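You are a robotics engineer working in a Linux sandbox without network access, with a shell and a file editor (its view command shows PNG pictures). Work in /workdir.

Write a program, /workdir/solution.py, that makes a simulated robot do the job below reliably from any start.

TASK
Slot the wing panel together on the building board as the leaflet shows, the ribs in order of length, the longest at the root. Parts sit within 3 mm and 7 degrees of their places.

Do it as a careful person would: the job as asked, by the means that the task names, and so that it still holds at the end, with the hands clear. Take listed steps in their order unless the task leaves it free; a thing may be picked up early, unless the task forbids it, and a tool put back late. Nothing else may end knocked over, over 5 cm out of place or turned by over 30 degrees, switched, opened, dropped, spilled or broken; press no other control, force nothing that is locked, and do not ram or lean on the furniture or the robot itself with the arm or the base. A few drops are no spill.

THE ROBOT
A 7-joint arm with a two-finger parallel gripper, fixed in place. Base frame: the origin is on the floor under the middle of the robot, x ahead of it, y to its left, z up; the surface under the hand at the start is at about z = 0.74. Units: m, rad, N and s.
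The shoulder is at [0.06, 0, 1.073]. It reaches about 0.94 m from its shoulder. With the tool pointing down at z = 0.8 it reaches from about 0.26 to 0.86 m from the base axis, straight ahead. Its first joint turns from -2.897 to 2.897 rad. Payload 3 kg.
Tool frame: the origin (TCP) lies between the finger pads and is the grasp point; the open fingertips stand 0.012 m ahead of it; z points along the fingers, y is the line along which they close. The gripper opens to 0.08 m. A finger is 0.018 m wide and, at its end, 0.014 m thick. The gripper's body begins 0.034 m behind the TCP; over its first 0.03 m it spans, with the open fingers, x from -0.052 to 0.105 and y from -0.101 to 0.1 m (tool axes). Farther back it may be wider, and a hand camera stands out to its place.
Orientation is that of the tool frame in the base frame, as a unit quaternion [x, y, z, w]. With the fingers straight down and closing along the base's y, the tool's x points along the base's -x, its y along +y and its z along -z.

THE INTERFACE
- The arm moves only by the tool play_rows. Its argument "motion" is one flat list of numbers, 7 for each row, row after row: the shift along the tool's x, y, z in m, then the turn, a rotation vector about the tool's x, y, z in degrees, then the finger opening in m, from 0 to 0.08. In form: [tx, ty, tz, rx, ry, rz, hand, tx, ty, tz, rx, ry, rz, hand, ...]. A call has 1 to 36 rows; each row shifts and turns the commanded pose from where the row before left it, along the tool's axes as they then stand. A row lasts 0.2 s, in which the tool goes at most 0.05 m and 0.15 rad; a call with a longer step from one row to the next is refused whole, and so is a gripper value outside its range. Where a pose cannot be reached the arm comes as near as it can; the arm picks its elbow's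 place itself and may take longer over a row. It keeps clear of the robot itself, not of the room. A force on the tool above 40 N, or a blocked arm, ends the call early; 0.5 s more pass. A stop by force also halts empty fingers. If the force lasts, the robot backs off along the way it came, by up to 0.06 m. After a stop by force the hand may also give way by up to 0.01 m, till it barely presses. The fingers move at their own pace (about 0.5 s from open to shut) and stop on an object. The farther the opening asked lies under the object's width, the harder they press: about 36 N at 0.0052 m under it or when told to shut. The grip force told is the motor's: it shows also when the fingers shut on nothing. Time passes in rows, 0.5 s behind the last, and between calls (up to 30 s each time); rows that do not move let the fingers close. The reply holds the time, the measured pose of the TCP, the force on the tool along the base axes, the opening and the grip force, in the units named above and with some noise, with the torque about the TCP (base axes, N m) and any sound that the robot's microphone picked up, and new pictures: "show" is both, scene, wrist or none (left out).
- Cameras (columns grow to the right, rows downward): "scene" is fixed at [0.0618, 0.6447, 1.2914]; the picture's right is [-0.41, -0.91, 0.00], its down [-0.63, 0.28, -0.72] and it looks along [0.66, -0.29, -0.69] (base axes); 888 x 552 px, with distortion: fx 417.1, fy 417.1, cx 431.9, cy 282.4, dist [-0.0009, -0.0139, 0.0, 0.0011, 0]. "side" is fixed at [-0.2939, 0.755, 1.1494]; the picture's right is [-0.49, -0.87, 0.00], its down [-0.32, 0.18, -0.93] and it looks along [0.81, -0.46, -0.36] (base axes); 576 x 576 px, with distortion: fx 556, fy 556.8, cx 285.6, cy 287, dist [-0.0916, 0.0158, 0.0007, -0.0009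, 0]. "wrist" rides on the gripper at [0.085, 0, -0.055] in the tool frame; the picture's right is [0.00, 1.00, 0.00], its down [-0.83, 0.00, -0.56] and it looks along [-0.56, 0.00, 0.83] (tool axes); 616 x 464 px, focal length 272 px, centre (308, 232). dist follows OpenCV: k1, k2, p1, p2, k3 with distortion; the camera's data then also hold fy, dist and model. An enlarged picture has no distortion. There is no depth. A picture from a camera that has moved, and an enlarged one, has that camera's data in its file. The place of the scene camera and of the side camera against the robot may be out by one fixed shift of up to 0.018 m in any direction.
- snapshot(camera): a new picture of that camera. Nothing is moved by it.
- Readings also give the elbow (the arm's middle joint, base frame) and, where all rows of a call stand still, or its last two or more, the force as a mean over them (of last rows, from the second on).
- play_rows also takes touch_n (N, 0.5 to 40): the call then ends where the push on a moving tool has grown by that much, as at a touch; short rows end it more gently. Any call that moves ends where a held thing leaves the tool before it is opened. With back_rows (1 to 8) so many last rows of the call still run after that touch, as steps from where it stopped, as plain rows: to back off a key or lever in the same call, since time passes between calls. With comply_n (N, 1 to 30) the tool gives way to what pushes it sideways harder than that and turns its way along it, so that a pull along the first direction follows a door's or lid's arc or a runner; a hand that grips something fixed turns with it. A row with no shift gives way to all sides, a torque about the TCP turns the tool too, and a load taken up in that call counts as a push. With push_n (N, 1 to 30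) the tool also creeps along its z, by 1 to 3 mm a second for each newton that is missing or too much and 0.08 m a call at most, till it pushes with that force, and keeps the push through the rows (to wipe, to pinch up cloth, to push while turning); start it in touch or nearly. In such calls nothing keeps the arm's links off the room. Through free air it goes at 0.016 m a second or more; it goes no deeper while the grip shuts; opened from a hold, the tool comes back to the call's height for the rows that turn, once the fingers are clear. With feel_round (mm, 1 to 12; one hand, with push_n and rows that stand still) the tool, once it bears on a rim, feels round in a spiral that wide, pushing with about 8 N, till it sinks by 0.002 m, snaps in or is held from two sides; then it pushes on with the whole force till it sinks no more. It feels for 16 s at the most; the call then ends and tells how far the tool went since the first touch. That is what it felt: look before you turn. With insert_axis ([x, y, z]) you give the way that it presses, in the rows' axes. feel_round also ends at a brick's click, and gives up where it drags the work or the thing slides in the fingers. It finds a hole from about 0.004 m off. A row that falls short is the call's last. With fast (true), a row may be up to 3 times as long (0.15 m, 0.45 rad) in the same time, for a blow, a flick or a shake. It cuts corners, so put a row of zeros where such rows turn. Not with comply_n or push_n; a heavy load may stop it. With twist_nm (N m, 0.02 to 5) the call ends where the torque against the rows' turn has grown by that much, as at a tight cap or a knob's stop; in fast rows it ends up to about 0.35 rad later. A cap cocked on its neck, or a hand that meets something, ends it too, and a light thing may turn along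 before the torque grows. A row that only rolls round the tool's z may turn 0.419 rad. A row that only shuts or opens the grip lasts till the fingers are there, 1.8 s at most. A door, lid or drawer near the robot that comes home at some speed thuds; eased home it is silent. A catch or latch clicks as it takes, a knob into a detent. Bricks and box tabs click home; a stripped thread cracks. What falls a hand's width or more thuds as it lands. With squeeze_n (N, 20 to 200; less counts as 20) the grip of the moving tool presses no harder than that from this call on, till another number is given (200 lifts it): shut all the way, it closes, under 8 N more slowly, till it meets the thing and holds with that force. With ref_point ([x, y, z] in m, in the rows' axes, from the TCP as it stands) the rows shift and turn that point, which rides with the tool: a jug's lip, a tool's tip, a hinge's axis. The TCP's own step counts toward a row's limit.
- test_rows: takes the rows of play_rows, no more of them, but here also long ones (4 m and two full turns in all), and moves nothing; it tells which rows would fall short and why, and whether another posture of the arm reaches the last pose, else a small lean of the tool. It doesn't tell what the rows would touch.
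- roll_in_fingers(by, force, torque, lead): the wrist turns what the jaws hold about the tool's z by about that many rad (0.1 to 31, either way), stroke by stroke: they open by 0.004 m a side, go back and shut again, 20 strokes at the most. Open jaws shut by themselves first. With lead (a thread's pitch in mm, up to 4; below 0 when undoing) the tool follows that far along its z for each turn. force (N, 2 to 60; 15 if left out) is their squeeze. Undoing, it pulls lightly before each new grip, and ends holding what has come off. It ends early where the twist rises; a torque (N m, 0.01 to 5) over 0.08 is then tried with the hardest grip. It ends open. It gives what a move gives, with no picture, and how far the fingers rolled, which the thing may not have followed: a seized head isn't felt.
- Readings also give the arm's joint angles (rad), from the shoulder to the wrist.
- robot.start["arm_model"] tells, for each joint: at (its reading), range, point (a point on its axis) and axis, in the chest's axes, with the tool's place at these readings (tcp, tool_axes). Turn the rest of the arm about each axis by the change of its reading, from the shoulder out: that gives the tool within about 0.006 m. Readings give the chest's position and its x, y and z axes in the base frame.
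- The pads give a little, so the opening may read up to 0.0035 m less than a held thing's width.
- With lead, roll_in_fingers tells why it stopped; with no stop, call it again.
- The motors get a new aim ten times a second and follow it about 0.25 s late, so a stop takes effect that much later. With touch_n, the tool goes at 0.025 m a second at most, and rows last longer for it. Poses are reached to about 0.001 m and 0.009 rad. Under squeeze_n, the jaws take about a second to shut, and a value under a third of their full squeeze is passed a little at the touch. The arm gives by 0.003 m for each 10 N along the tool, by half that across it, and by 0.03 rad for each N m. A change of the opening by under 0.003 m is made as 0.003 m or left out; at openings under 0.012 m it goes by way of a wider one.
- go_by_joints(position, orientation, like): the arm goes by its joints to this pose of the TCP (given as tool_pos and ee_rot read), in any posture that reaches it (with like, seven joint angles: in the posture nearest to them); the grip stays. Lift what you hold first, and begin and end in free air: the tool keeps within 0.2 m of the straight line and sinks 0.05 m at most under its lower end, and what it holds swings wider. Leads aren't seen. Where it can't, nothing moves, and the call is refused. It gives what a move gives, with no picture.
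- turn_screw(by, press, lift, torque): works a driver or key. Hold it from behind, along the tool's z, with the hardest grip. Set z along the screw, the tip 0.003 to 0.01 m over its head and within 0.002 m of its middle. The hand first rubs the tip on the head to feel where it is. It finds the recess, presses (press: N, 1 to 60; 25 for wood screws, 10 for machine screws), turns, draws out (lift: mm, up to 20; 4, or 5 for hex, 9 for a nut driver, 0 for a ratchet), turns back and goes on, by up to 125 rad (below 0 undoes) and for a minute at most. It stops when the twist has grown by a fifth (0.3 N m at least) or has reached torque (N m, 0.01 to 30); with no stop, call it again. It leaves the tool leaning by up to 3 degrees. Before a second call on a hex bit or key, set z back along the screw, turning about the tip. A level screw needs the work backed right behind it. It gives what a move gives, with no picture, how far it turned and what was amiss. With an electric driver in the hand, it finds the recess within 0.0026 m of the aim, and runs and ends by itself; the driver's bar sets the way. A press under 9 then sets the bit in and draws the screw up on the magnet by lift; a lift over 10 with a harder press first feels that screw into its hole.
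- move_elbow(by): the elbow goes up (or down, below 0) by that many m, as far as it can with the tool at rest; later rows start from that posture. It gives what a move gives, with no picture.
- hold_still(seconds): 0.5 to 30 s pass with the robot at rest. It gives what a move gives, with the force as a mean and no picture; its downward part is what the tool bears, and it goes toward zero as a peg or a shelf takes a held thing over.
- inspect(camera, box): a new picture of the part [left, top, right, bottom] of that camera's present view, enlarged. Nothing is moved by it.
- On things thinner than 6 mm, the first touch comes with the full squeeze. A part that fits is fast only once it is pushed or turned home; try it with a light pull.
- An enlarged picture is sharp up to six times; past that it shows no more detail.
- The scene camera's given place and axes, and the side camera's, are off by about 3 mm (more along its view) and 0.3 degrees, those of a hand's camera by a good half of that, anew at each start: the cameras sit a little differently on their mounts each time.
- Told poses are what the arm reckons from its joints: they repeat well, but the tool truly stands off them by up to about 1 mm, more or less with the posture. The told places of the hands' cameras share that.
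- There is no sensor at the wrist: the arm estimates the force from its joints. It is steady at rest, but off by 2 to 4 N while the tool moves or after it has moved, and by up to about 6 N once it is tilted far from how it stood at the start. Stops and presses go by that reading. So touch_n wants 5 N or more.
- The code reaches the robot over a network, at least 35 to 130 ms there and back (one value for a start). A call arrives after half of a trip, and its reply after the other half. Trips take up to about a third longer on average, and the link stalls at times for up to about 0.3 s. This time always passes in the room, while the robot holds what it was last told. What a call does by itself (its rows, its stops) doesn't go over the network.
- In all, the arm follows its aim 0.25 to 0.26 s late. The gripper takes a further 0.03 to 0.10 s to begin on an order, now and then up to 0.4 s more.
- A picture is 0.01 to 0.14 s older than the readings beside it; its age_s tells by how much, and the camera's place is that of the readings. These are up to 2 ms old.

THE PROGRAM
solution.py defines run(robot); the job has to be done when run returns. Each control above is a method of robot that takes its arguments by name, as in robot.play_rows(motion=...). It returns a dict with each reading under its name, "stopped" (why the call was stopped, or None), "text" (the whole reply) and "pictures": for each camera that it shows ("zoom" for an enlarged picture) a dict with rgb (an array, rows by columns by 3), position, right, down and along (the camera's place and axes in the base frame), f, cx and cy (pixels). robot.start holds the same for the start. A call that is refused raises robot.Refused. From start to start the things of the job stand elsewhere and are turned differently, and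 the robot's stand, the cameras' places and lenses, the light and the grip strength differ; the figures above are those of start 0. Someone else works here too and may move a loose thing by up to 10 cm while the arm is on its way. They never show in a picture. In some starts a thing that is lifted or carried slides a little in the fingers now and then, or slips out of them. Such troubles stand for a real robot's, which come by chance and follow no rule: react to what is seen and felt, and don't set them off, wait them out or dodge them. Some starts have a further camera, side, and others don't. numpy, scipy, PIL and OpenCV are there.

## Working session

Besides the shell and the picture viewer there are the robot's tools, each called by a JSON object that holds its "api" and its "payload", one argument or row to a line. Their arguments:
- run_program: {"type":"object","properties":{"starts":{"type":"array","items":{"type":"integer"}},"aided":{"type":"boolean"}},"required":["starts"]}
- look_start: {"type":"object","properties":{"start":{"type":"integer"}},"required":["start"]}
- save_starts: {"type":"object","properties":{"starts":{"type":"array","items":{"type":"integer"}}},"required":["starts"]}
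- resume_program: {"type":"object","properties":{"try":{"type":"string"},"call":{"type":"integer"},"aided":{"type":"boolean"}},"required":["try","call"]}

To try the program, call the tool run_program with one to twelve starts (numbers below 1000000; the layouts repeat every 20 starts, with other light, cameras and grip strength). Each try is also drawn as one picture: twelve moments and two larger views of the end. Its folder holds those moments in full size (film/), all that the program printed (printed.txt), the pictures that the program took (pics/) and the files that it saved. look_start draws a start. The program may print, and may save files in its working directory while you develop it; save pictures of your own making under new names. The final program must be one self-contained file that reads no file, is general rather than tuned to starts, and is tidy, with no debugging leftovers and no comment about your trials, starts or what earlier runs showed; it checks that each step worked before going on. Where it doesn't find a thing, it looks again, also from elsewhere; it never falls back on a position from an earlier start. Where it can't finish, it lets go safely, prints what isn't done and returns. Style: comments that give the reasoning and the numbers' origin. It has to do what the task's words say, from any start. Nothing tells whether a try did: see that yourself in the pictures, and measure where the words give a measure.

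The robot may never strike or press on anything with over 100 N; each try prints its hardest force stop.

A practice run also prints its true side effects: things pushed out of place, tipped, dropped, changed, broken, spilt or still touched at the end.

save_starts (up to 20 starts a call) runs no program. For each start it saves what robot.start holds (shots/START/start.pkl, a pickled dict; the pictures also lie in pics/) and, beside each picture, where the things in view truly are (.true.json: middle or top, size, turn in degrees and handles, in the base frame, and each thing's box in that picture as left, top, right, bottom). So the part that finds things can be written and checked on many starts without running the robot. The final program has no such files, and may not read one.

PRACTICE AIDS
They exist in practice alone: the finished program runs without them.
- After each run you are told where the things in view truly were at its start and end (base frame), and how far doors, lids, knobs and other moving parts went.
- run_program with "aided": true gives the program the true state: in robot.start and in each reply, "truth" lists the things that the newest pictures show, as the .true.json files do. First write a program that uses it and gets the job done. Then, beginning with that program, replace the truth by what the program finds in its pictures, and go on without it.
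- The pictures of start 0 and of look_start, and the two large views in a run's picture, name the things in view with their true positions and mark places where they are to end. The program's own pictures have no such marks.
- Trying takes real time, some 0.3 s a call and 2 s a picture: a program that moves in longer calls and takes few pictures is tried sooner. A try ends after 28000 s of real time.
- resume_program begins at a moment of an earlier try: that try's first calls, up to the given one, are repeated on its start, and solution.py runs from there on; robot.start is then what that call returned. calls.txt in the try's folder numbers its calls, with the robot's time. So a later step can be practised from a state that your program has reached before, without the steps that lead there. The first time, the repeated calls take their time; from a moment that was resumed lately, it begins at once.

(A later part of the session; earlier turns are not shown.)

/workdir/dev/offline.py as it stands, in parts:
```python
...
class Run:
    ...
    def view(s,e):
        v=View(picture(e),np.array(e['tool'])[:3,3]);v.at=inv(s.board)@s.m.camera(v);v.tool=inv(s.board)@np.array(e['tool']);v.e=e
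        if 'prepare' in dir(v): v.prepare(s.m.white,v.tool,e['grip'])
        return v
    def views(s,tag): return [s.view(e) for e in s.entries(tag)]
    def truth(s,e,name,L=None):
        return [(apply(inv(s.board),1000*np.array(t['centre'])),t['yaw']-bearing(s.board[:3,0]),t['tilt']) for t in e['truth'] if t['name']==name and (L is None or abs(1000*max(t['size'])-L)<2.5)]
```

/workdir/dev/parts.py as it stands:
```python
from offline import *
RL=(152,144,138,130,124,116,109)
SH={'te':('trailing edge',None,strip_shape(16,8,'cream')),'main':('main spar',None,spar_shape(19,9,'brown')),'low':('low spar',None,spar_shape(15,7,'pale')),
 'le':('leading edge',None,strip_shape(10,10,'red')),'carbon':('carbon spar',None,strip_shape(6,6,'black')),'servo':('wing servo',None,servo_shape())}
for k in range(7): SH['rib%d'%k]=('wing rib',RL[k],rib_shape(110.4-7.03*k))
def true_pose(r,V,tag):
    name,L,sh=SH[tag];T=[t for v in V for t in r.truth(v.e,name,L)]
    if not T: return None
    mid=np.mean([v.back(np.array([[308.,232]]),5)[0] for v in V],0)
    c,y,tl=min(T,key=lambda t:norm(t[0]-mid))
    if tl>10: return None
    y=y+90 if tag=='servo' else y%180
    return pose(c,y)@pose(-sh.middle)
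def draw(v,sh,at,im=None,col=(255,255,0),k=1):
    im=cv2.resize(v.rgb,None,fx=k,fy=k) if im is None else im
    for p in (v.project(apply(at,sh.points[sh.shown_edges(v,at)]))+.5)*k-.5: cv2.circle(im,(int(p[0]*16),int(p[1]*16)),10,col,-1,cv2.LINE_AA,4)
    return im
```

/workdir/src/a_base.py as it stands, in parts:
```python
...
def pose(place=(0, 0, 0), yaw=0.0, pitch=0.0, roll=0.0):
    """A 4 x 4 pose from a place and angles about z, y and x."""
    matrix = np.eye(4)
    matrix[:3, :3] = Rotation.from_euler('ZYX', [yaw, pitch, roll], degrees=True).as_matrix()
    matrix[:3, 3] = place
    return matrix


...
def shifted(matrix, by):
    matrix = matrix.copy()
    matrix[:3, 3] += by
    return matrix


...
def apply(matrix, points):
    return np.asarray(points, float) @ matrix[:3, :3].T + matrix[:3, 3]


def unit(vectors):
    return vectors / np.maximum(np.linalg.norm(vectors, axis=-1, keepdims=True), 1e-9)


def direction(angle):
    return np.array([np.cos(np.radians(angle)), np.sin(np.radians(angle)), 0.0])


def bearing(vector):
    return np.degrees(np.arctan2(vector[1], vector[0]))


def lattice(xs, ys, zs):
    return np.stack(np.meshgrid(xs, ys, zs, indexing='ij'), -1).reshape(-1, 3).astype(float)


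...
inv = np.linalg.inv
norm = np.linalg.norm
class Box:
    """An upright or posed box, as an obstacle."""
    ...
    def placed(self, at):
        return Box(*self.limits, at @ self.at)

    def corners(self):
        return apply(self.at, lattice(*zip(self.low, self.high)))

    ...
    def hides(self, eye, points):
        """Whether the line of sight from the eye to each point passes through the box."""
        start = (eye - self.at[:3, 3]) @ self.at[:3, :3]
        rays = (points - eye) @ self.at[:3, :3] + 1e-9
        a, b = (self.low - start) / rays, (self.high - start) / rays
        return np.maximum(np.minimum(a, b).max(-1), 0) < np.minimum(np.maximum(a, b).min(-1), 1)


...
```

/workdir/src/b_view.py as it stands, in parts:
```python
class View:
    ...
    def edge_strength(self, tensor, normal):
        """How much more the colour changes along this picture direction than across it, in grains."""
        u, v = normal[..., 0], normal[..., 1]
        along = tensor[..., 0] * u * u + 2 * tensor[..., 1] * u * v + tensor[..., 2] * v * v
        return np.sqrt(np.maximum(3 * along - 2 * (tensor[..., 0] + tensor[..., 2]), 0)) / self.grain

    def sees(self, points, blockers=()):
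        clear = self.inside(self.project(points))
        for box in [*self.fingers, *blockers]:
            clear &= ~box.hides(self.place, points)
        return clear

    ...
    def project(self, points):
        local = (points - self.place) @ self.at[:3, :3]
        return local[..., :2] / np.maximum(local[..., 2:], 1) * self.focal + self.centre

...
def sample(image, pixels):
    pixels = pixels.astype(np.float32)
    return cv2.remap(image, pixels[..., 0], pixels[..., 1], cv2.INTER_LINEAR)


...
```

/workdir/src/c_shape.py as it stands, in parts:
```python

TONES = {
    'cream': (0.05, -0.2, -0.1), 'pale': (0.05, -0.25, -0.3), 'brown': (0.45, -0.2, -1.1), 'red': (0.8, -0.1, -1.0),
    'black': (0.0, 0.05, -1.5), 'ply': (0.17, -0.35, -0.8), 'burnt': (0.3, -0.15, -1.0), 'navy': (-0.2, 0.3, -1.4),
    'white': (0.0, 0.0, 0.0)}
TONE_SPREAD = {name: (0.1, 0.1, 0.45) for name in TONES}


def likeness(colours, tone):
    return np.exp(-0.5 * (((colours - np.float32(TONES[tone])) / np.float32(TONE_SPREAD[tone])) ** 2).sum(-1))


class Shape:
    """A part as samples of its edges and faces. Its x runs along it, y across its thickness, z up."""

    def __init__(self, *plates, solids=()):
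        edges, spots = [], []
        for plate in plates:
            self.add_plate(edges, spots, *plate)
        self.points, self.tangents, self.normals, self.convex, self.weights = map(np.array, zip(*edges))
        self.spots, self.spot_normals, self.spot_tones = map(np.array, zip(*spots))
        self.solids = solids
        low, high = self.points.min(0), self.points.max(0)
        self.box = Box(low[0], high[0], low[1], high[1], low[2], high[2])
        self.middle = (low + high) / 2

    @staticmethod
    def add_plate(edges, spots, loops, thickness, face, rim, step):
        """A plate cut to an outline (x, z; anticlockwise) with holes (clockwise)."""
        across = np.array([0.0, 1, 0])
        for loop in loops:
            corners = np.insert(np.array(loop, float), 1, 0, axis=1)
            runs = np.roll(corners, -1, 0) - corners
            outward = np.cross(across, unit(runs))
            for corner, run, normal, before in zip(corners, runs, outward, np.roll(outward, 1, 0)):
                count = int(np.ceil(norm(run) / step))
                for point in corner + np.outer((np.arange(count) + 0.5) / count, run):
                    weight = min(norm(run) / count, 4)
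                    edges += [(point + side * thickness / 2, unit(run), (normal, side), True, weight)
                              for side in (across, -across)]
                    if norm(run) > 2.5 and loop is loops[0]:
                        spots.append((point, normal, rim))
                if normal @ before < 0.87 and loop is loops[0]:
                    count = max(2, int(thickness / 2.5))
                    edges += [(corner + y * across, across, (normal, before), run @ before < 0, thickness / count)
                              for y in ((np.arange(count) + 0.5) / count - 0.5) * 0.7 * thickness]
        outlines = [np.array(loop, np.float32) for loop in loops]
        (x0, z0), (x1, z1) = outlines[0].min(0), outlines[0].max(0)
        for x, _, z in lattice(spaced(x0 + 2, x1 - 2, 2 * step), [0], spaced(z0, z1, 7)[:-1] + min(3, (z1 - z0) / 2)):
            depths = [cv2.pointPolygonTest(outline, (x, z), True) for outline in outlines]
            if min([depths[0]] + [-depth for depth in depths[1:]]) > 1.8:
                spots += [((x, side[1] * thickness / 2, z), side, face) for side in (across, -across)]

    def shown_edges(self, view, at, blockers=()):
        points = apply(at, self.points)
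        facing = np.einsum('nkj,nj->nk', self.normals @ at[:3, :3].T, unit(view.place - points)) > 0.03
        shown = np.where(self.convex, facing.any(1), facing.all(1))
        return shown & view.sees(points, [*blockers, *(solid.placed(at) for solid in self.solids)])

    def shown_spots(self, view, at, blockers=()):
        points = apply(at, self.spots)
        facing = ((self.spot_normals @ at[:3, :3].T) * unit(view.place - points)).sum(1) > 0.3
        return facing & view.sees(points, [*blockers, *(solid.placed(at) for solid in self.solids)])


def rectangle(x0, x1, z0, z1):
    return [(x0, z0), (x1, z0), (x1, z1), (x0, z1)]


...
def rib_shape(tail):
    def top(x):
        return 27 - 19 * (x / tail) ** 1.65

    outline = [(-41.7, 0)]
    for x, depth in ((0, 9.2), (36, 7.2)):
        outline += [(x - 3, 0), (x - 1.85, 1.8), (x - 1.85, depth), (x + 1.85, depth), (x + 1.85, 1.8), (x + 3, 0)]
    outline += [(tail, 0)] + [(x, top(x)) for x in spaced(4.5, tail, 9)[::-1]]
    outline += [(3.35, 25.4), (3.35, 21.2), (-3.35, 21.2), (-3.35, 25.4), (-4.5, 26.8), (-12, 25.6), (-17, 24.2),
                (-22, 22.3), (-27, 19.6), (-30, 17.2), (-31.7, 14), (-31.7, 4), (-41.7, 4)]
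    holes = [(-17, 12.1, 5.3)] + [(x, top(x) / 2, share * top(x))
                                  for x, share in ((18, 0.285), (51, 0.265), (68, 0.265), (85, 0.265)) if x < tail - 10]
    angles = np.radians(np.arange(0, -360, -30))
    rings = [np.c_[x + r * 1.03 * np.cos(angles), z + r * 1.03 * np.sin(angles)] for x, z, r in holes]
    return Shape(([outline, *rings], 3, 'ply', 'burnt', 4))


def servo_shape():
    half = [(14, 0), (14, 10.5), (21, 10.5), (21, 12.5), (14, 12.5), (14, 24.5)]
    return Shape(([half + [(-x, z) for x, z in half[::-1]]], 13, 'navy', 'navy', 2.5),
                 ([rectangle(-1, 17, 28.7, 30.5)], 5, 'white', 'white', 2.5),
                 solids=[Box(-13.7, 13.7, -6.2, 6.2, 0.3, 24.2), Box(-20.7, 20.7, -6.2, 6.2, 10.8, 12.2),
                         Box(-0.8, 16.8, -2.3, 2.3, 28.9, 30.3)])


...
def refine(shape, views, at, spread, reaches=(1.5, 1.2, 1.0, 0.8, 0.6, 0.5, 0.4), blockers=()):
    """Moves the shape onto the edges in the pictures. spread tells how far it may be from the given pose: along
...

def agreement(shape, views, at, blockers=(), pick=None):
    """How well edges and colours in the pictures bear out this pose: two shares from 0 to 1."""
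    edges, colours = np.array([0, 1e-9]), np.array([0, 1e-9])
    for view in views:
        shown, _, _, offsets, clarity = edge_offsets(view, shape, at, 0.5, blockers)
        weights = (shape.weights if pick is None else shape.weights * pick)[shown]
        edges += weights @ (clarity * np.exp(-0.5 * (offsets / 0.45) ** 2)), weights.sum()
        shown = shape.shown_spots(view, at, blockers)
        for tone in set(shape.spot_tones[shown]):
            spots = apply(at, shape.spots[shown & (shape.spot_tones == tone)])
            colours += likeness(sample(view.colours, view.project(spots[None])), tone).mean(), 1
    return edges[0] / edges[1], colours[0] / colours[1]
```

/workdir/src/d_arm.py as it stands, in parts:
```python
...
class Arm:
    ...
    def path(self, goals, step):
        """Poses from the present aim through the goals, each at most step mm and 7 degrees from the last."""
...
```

View /tmp/m.png

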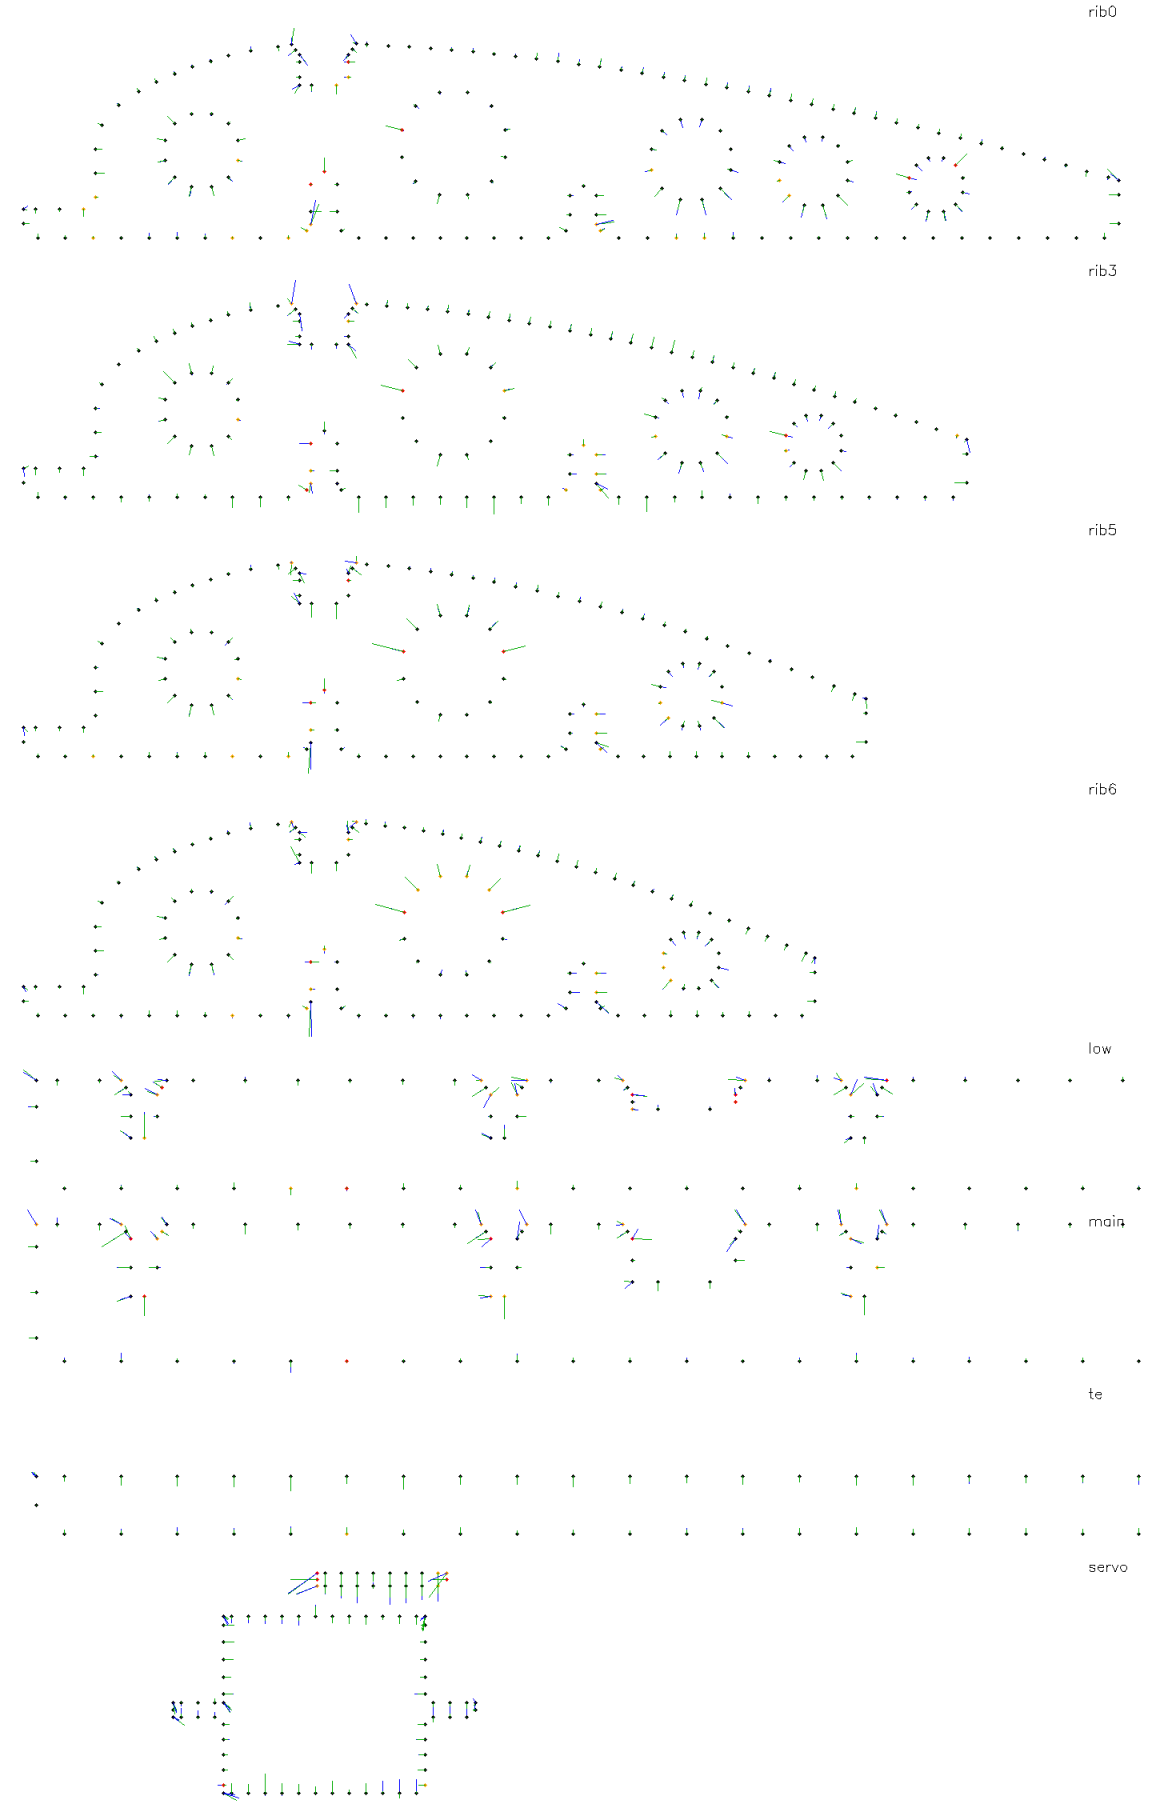

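```bash
cd /workdir; python3 - <<'E'
s=open('src/c_shape.py').read()
a=s.index('TONES = {');b=s.index('class Shape')
s=s[:a]+'''TONES = {
    'cream': ((0.05, -0.15, -0.3), (0.04, 0.05, 0.55)),
    'brown': ((0.25, -0.22, -1.05), (0.06, 0.12, 0.5)),
    'red': ((0.63, -0.13, -1.1), (0.13, 0.08, 0.55)),
    'black': ((0.0, 0.0, -1.3), (0.07, 0.12, 0.5)),
    'ply': ((0.14, -0.27, -0.92), (0.05, 0.08, 0.5)),
    'burnt': ((0.24, -0.19, -1.1), (0.05, 0.05, 0.45)),
    'navy': ((-0.18, 0.17, -1.3), (0.16, 0.1, 0.45)),
    'white': ((0.0, 0.01, 0.0), (0.04, 0.05, 0.45))}


def likeness(colours, tone):
    middle, spread = np.float32(TONES[tone])
    return np.exp(-0.5 * (((colours - middle) / spread) ** 2).sum(-1))


'''+s[b:]
s=s.replace("count = int(np.ceil(norm(run) / step))\n","count = int(np.ceil(norm(run) / (step if norm(run) > 20 else min(step, 4))))\n")
s=s.replace("27 - 19 * (x / tail) ** 1.65","27 - 19 * (x / tail) ** 1.7")
s=s.replace('''    holes = [(-17, 12.1, 5.3)] + [(x, top(x) / 2, share * top(x))
                                  for x, share in ((18, 0.285), (51, 0.265), (68, 0.265), (85, 0.265)) if x < tail - 10]
''','''    holes = [(-17, 12.1, 5.4), (18, 13.2, 7.5)]
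    holes += [(x, top(x) / 2 - 0.15, 0.27 * top(x)) for x in (51, 68, 85) if x < tail - 10]
''')
s=s.replace("half = [(14, 0), (14, 10.5), (21, 10.5), (21, 12.5), (14, 12.5), (14, 24.5)]","half = [(14, 0), (14, 10), (21, 10), (21, 12), (14, 12), (14, 24)]")
s=s.replace("rectangle(-1, 17, 28.7, 30.5)","rectangle(-2, 16, 27.8, 29.6)")
s=s.replace("Box(-13.7, 13.7, -6.2, 6.2, 0.3, 24.2), Box(-20.7, 20.7, -6.2, 6.2, 10.8, 12.2)","Box(-13.7, 13.7, -6.2, 6.2, 0.3, 23.7), Box(-20.7, 20.7, -6.2, 6.2, 10.3, 11.7)")
s=s.replace("Box(-0.8, 16.8, -2.3, 2.3, 28.9, 30.3)","Box(-1.8, 15.8, -2.3, 2.3, 28, 29.4)")
s+='''

class Sweep:
    """A view's edge and colour maps, laid onto level planes over an area. Moving a shape about in the area then
    only shifts the maps, so that all its places can be scored at once."""

    CELL = 1.5

    def __init__(self, view, area, half, margin):
        self.view, self.area = view, area
        self.half = np.ceil(np.array(half) / self.CELL).astype(int)
        self.margin = int(margin / self.CELL) + 2
        self.ranges = [self.CELL * np.arange(-n - self.margin, n + self.margin + 1) for n in self.half]
        self.blur = max(0.5, 0.6 * view.focal / norm(view.place - area[:3, 3]))
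        self.maps, self.planes, self.layers = {}, {}, {}

    def map(self, kind):
        """kind is a tone, or the direction of an edge's normal in eighths of a half turn."""
        if kind not in self.maps:
            if kind in TONES:
                image = likeness(self.view.colours, kind)
            else:
                strength = self.view.edge_strength(self.view.tensor, np.float32(direction(22.5 * kind)))
                image = strength ** 2 / (strength ** 2 + 2)
            self.maps[kind] = np.uint8(100 * cv2.GaussianBlur(np.float32(image), (0, 0), self.blur))
        return self.maps[kind]

    def layer(self, level, kind):
        if level not in self.planes:
            points = apply(self.area, lattice(*self.ranges, [level * self.CELL]))
            self.planes[level] = np.float32(self.view.project(points)).reshape(len(self.ranges[0]), -1, 2)
        if (level, kind) not in self.layers:
            self.layers[level, kind] = sample(self.map(kind), self.planes[level])
        return self.layers[level, kind]

    def mean(self, points, kinds):
        rows, columns = 2 * self.half + 1
        total = np.zeros((rows, columns), np.uint16)
        cells = np.rint(apply(inv(self.area), points) / self.CELL).astype(int) + (self.margin, self.margin, 0)
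        for (row, column, level), kind in zip(cells.tolist(), kinds.tolist()):
            total += self.layer(level, kind)[row:row + rows, column:column + columns]
        return total / np.float32(100 * max(1, len(cells)))

    def scores(self, shape, at):
        def some(weights, count):
            return np.searchsorted(np.cumsum(weights), (np.arange(count) + 0.5) / count * weights.sum())

        edges = some(shape.shown_edges(self.view, at, anywhere=True) * shape.telling, 110)
        spots = some(shape.shown_spots(self.view, at, anywhere=True) * shape.spot_weights, 30)
        points = apply(at, shape.points[edges])
        runs = self.view.project(points + shape.tangents[edges] @ at[:3, :3].T) - self.view.project(points)
        kinds = np.rint((bearing(runs.T) + 90) / 22.5).astype(int) % 8
        return self.mean(points, kinds) + 0.5 * self.mean(apply(at, shape.spots[spots]), shape.spot_tones[spots])


def search(shape, sweeps, starts, count):
    """The best few places for a shape in the sweeps' area. Each start is a pose with the shape's middle over the
    area's middle."""
    best = which = 0
    for index, start in enumerate(starts):
        scores = sum(sweep.scores(shape, start) for sweep in sweeps)
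        which = np.where(scores > best, index, which)
        best = np.maximum(best, scores)
    peaks = np.argwhere(best == cv2.dilate(best, np.ones((5, 5))))
    peaks = peaks[np.argsort(-best[tuple(peaks.T)])[:count]]
    area, half = sweeps[0].area, sweeps[0].half
    return [shifted(starts[which[tuple(peak)]], area[:3, :2] @ (Sweep.CELL * (peak - half))) for peak in peaks]
'''
s=s.replace('''    def shown_edges(self, view, at, blockers=()):
        points = apply(at, self.points)
        facing = np.einsum('nkj,nj->nk', self.normals @ at[:3, :3].T, unit(view.place - points)) > 0.03
        shown = np.where(self.convex, facing.any(1), facing.all(1))
        return shown & view.sees(points, [*blockers, *(solid.placed(at) for solid in self.solids)])

    def shown_spots(self, view, at, blockers=()):
        points = apply(at, self.spots)
        facing = ((self.spot_normals @ at[:3, :3].T) * unit(view.place - points)).sum(1) > 0.3
        return facing & view.sees(points, [*blockers, *(solid.placed(at) for solid in self.solids)])
''','''    def unhidden(self, points, view, at, blockers, anywhere):
        eye = apply(inv(at), view.place)
        clear = np.ones(len(points), bool) if anywhere else view.sees(apply(at, points), blockers)
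        for solid in self.solids:
            clear &= ~solid.hides(eye, points)
        return clear, unit(eye - points)

    def shown_edges(self, view, at, blockers=(), anywhere=False):
        clear, to_eye = self.unhidden(self.points, view, at, blockers, anywhere)
        facing = (self.normals * to_eye[:, None]).sum(2) > 0.03
        return clear & np.where(self.convex, facing.any(1), facing.all(1))

    def shown_spots(self, view, at, blockers=(), anywhere=False):
        clear, to_eye = self.unhidden(self.spots, view, at, blockers, anywhere)
        return clear & ((self.spot_normals * to_eye).sum(1) > 0.3)
''')
s=s.replace('''        self.middle = (low + high) / 2
''','''        self.middle = (low + high) / 2
        self.radius = norm(high - low) / 2
        self.crosswise = np.abs(self.tangents[:, 0]) < 0.7
        crosswise_share = self.weights @ self.crosswise / self.weights.sum()
        self.telling = self.weights * np.where(self.crosswise, max(1, 0.25 / crosswise_share), 1)
        self.spot_weights = np.array([1 / np.sum(self.spot_tones == tone) for tone in self.spot_tones])
''')
s=s.replace('''def agreement(shape, views, at, blockers=(), pick=None):''','''def agreement(shape, views, at, blockers=()):''').replace("(shape.weights if pick is None else shape.weights * pick)[shown]","shape.telling[shown]")
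open('src/c_shape.py','w').write(s)
E
sed -i "s/spar_shape(15,7,'pale')/spar_shape(15,7,'cream')/" dev/parts.py
cat > /tmp/t3.py <<'E'
import sys,time;sys.path.insert(0,'/workdir/dev')
from parts import *
def starts(sh,C,yaws,rests):
    out=[]
    for y in yaws:
        for z,p in rests: out.append(pose((C[0],C[1],z+sh.middle[2]),y,p)@pose(-sh.middle))
    return out
for rn in RUNS[int(sys.argv[1])::2]:
    r=Run(rn);line=[r.name];t0=time.time()
    for st,C,half,tags in (('S_strips',(-300,100),(55,120),('te','main','low','le','carbon')),('S_front',(296,10),(60,100),['rib%d'%k for k in range(7)]),('S_rear',(296,185),(60,80),['rib%d'%k for k in range(7)])):
        V=r.views(st);big=st=='S_strips';S=[Sweep(v,pose((*C,0),90),half,170 if big else 80) for v in V]
        for tag in tags:
            sh=SH[tag][2]
            H=search(sh,S,starts(sh,C,np.arange(80,100.1,.7) if big else np.arange(79.5,101,1.5),((-2,0),(-10,0),(-5,1.7),(-5,-1.7)) if big else ((-4,0),(-10,0))),5)
            F=[refine(sh,V,h,(5,5,3,2,2,5)) for h in H];Q=np.array([agreement(sh,V,f) for f in F]);i=np.argmax(Q[:,0]+.3*Q[:,1])
            T=true_pose(r,r.views(tag+'_loose'),tag);err=norm(apply(F[i],sh.box.corners())-apply(T,sh.box.corners()),axis=1).max()
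            here=norm(apply(T,sh.middle)[1]-C[1])<85
            line.append('%s%s %d/%d'%(tag[-2:],'' if here else '(no)',100*Q[i,0],100*Q[i,1])+(' e%.1f'%err if here and err>2 else '')+('#%d'%i if here and norm(F[i]-F[0])>2 else ''))
    print(*line,'%.0fs'%(time.time()-t0),sep='|',flush=True)
E
python3 /tmp/t3.py 0 > /tmp/o0 & python3 /tmp/t3.py 1 > /tmp/o1; wait; cat /tmp/o0 /tmp/o1
```

```text
6|te 67/67|in 48/43|ow 55/46|le 76/63|on 78/44|b0 66/53|b1(no) 60/55|b2 59/47|b3(no) 55/44|b4 61/51|b5 61/59|b6(no) 53/54|b0(no) 59/54|b1 67/60|b2(no) 58/58|b3 65/60|b4(no) 57/60|b5(no) 56/51|b6 68/58|8s
10|te 69/70|in 54/34|ow 59/43|le 77/55|on 81/46|b0 70/48|b1(no) 63/47|b2 69/52|b3(no) 64/50|b4 69/51#1|b5 68/57|b6(no) 60/50|b0(no) 62/53|b1 73/57|b2(no) 64/54|b3 74/61|b4(no) 66/61|b5(no) 63/55|b6 75/56|8s
13|te 73/64|in 56/33|ow 65/46|le 81/62|on 82/38|b0 73/56|b1(no) 66/58|b2 74/57|b3(no) 65/58|b4 66/57#1|b5 72/64|b6(no) 62/64|b0(no) 66/58|b1 75/66|b2(no) 66/64|b3 75/67|b4(no) 66/67|b5(no) 61/60|b6 76/61|6s
15|te 71/68 e2.5|in 55/42 e2.0|ow 62/43 e2.3|le 81/55|on 79/43 e3.2|b0 71/54 e2.3|b1(no) 64/55|b2 68/59|b3(no) 62/59|b4 65/59|b5 68/58|b6(no) 60/51|b0(no) 62/54|b1 72/62 e2.2|b2(no) 64/60|b3 72/65 e2.2|b4(no) 64/65|b5(no) 60/57|b6 74/57 e2.0|5s
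17|te 68/81|in 51/47|ow 63/46 e2.2|le 74/60|on 83/50|b0 65/50|b1(no) 59/51|b2 58/44|b3(no) 53/41|b4 61/48|b5 61/53|b6(no) 53/51|b0(no) 54/50|b1 63/57|b2(no) 57/54|b3 65/62|b4(no) 58/64|b5(no) 54/55|b6 65/53|5s
19|te 71/60|in 39/44 e5.2|ow 42/50|le 60/66|on 73/45|b0 59/47|b1(no) 54/49|b2 54/49|b3(no) 49/49|b4 54/52#1|b5 54/60|b6(no) 48/60|b0(no) 53/52|b1 62/57|b2(no) 56/56|b3 64/60|b4(no) 57/60|b5(no) 55/56|b6 61/50|6s
9|te 71/69|in 59/43|ow 69/41|le 79/54|on 81/42|b0 71/52|b1(no) 64/52|b2 69/49|b3(no) 62/49|b4 68/52|b5 71/59|b6(no) 60/52|b0(no) 63/58|b1 70/64|b2(no) 63/61|b3 69/65|b4(no) 62/65|b5(no) 58/60|b6 71/60|8s
11|te 65/56|in 44/38|ow 50/49|le 69/62|on 75/40|b0 61/49|b1(no) 55/51|b2 55/43#1|b3(no) 50/46|b4 57/51|b5 58/58|b6(no) 51/55|b0(no) 56/53|b1 63/58|b2(no) 56/59|b3 60/62|b4(no) 55/63|b5(no) 51/60|b6 62/56|9s
14|te 63/46|in 53/33|ow 54/35|le 74/56|on 72/48|b0 73/46|b1(no) 65/46|b2 67/44|b3(no) 61/42|b4 64/48#1|b5 69/52|b6(no) 60/46|b0(no) 66/53|b1 74/58|b2(no) 66/56|b3 73/65|b4(no) 66/65|b5(no) 61/59|b6 74/53#1|7s
16|te 68/64|in 58/42|ow 66/40|le 76/53|on 81/41|b0 74/57|b1(no) 66/58|b2 69/48#1|b3(no) 62/50|b4 67/55|b5 70/62|b6(no) 59/55|b0(no) 65/60|b1 74/67|b2(no) 66/62|b3 74/68|b4(no) 65/67|b5(no) 64/51|b6 77/59|5s
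18|te 67/71|in 55/37|ow 54/47|le 77/64|on 73/45|b0 67/50|b1(no) 61/52|b2 66/57|b3(no) 59/58|b4 63/51#1|b5 67/58|b6(no) 59/57|b0(no) 62/54|b1 71/62|b2(no) 62/60|b3 68/62|b4(no) 61/63|b5(no) 57/57|b6 68/60|4s
20|te 68/72|in 41/43|ow 44/56|le 65/65|on 73/52|b0 63/51|b1(no) 57/53|b2 53/48 e80.4#1|b3(no) 52/45|b4 56/51|b5 56/59|b6(no) 49/56|b0(no) 53/47|b1 62/55|b2(no) 56/56|b3 65/54|b4(no) 58/55|b5(no) 55/49|b6 63/52|6s
```

```bash
cd /workdir; cat > /tmp/t4.py <<'E'
import sys,time,collections;sys.path.insert(0,'/workdir/dev')
from parts import *
def starts(sh,C,yaws,rests): return [pose((C[0],C[1],z+sh.middle[2]),y,p)@pose(-sh.middle) for y in yaws for z,p in rests]
N=collections.defaultdict(list)
for rn in RUNS[int(sys.argv[1])::2]:
    r=Run(rn)
    for st,C,half in (('S_strips',(-300,100),(55,120)),('carbon_loose',(-300,100),(55,120)),('rib6_loose',(290,120),(100,70)),('end',(0,30),(90,60))):
        V=r.views(st)[:2];yaw0=0 if st=='end' else 90
        S=[Sweep(v,pose((*C,0),yaw0),half,170) for v in V]
        for tag in ('te','main','low','le','carbon','rib0','rib6','servo'):
            sh=SH[tag][2];big=sh.radius>100
            H=search(sh,S,starts(sh,C,np.arange(0,360,15) if tag=='servo' else yaw0+np.arange(-9,9.1,1 if big else 3),((-2,0),(-10,0))),5)
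            T=[t[0] for v in V for t in r.truth(v.e,SH[tag][0])]
            for h in H:
                f=refine(sh,V,h,(5,5,3,2,2,5));m=apply(f,sh.middle)
                if all(np.abs(apply(inv(f),t)-sh.middle)[1]>8 or abs((apply(inv(f),t)-sh.middle)[0])>sh.radius for t in T): N[tag].append((*agreement(sh,V,f),st,r.name,m.round()))
for k,v in N.items():
    v.sort(key=lambda q:-q[0]-.5*q[1]);print(k,len(v),*['%d/%d %s %s %s;'%(100*a,100*b,c[:6],d,e) for a,b,c,d,e in v[:4]])
E
python3 /tmp/t4.py 0 > /tmp/o0 & python3 /tmp/t4.py 1 > /tmp/o1; wait; cat /tmp/o0 /tmp/o1
```

```text
rib0 85 36/14 S_stri 10 [-396.  132.    4.]; 36/13 S_stri 10 [-396.  124.    4.]; 34/12 S_stri 10 [-396.  151.    4.]; 31/19 carbon 6 [-293.   96.    2.];
rib6 88 32/34 rib6_l 13 [262. 157.   3.]; 29/31 rib6_l 17 [262. 156.   3.]; 35/17 S_stri 13 [-396.  108.    4.]; 36/13 S_stri 10 [-396.  111.    4.];
servo 114 33/47 end 15 [-54.  31.  14.]; 34/44 end 15 [-8. 57.  6.]; 33/44 end 10 [-55.  75.   4.]; 33/44 end 13 [-55.  76.   5.];
te 69 63/1 carbon 10 [-393.   60.   -6.]; 63/1 carbon 10 [-392.   58.   -4.]; 63/1 carbon 10 [-392.   85.   -4.]; 61/1 carbon 10 [-391.   66.   -4.];
main 68 54/1 carbon 15 [-339.  100.    6.]; 35/19 carbon 10 [-292.  103.   -3.]; 35/19 carbon 10 [-286.  105.    5.]; 34/19 carbon 10 [-292.   98.   -3.];
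low 64 36/62 S_stri 15 [-227.   93.   -2.]; 33/62 S_stri 10 [-224.  100.   -1.]; 32/63 S_stri 10 [-223.  111.   -1.]; 19/51 end 13 [21. 90. -3.];
le 62 65/0 carbon 10 [-303.  106.  -10.]; 65/0 carbon 10 [-303.  106.  -10.]; 63/0 carbon 10 [-299.   99.   -4.]; 61/0 carbon 10 [-300.   96.   -5.];
carbon 62 74/37 carbon 10 [-310.  106.  -14.]; 74/37 carbon 10 [-310.   88.  -13.]; 70/36 carbon 10 [-310.  112.  -14.]; 66/34 carbon 10 [-308.   75.  -11.];
low 65 30/61 S_stri 9 [-224.  113.   -2.]; 29/61 S_stri 16 [-226.  104.   -2.]; 27/55 S_stri 9 [-224.   94.   -3.]; 27/51 S_stri 9 [-224.   83.   -3.];
le 66 51/0 S_stri 9 [-304.  102.   -3.]; 49/0 carbon 14 [-336.   81.    2.]; 49/0 carbon 16 [-305.  101.   -4.]; 48/0 carbon 16 [-305.   97.   -4.];
rib0 74 44/6 carbon 14 [-339.   47.   10.]; 38/12 carbon 14 [-364.   92.   11.]; 37/12 carbon 14 [-364.  115.   11.]; 37/12 carbon 14 [-364.  110.   11.];
rib6 79 43/3 carbon 14 [-339.   47.   10.]; 38/13 carbon 14 [-364.   94.   11.]; 35/16 S_stri 14 [-364.  121.   12.]; 28/29 rib6_l 20 [263. 156.   3.];
servo 114 35/41 end 16 [-5. 68.  2.]; 34/42 end 11 [-8. 61.  8.]; 32/45 end 14 [-15.  -8.  13.]; 34/41 end 16 [-5. 54.  5.];
te 71 56/0 carbon 16 [-296.  104.   -5.]; 55/0 carbon 9 [-296.  104.   -5.]; 55/0 carbon 16 [-296.   95.   -5.]; 54/0 carbon 11 [-296.  104.   -5.];
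main 69 48/1 S_stri 18 [-339.  100.    7.]; 34/19 carbon 9 [-299.  104.   -1.]; 34/18 carbon 9 [-298.   97.   -1.]; 32/20 carbon 9 [-299.  111.   -1.];
carbon 61 45/55 end 9 [ 15. -24.  -9.]; 45/54 end 18 [ 14. -22.  -8.]; 44/55 end 9 [  1. -24.  -9.]; 44/54 end 18 [ 23. -22.  -8.];
```

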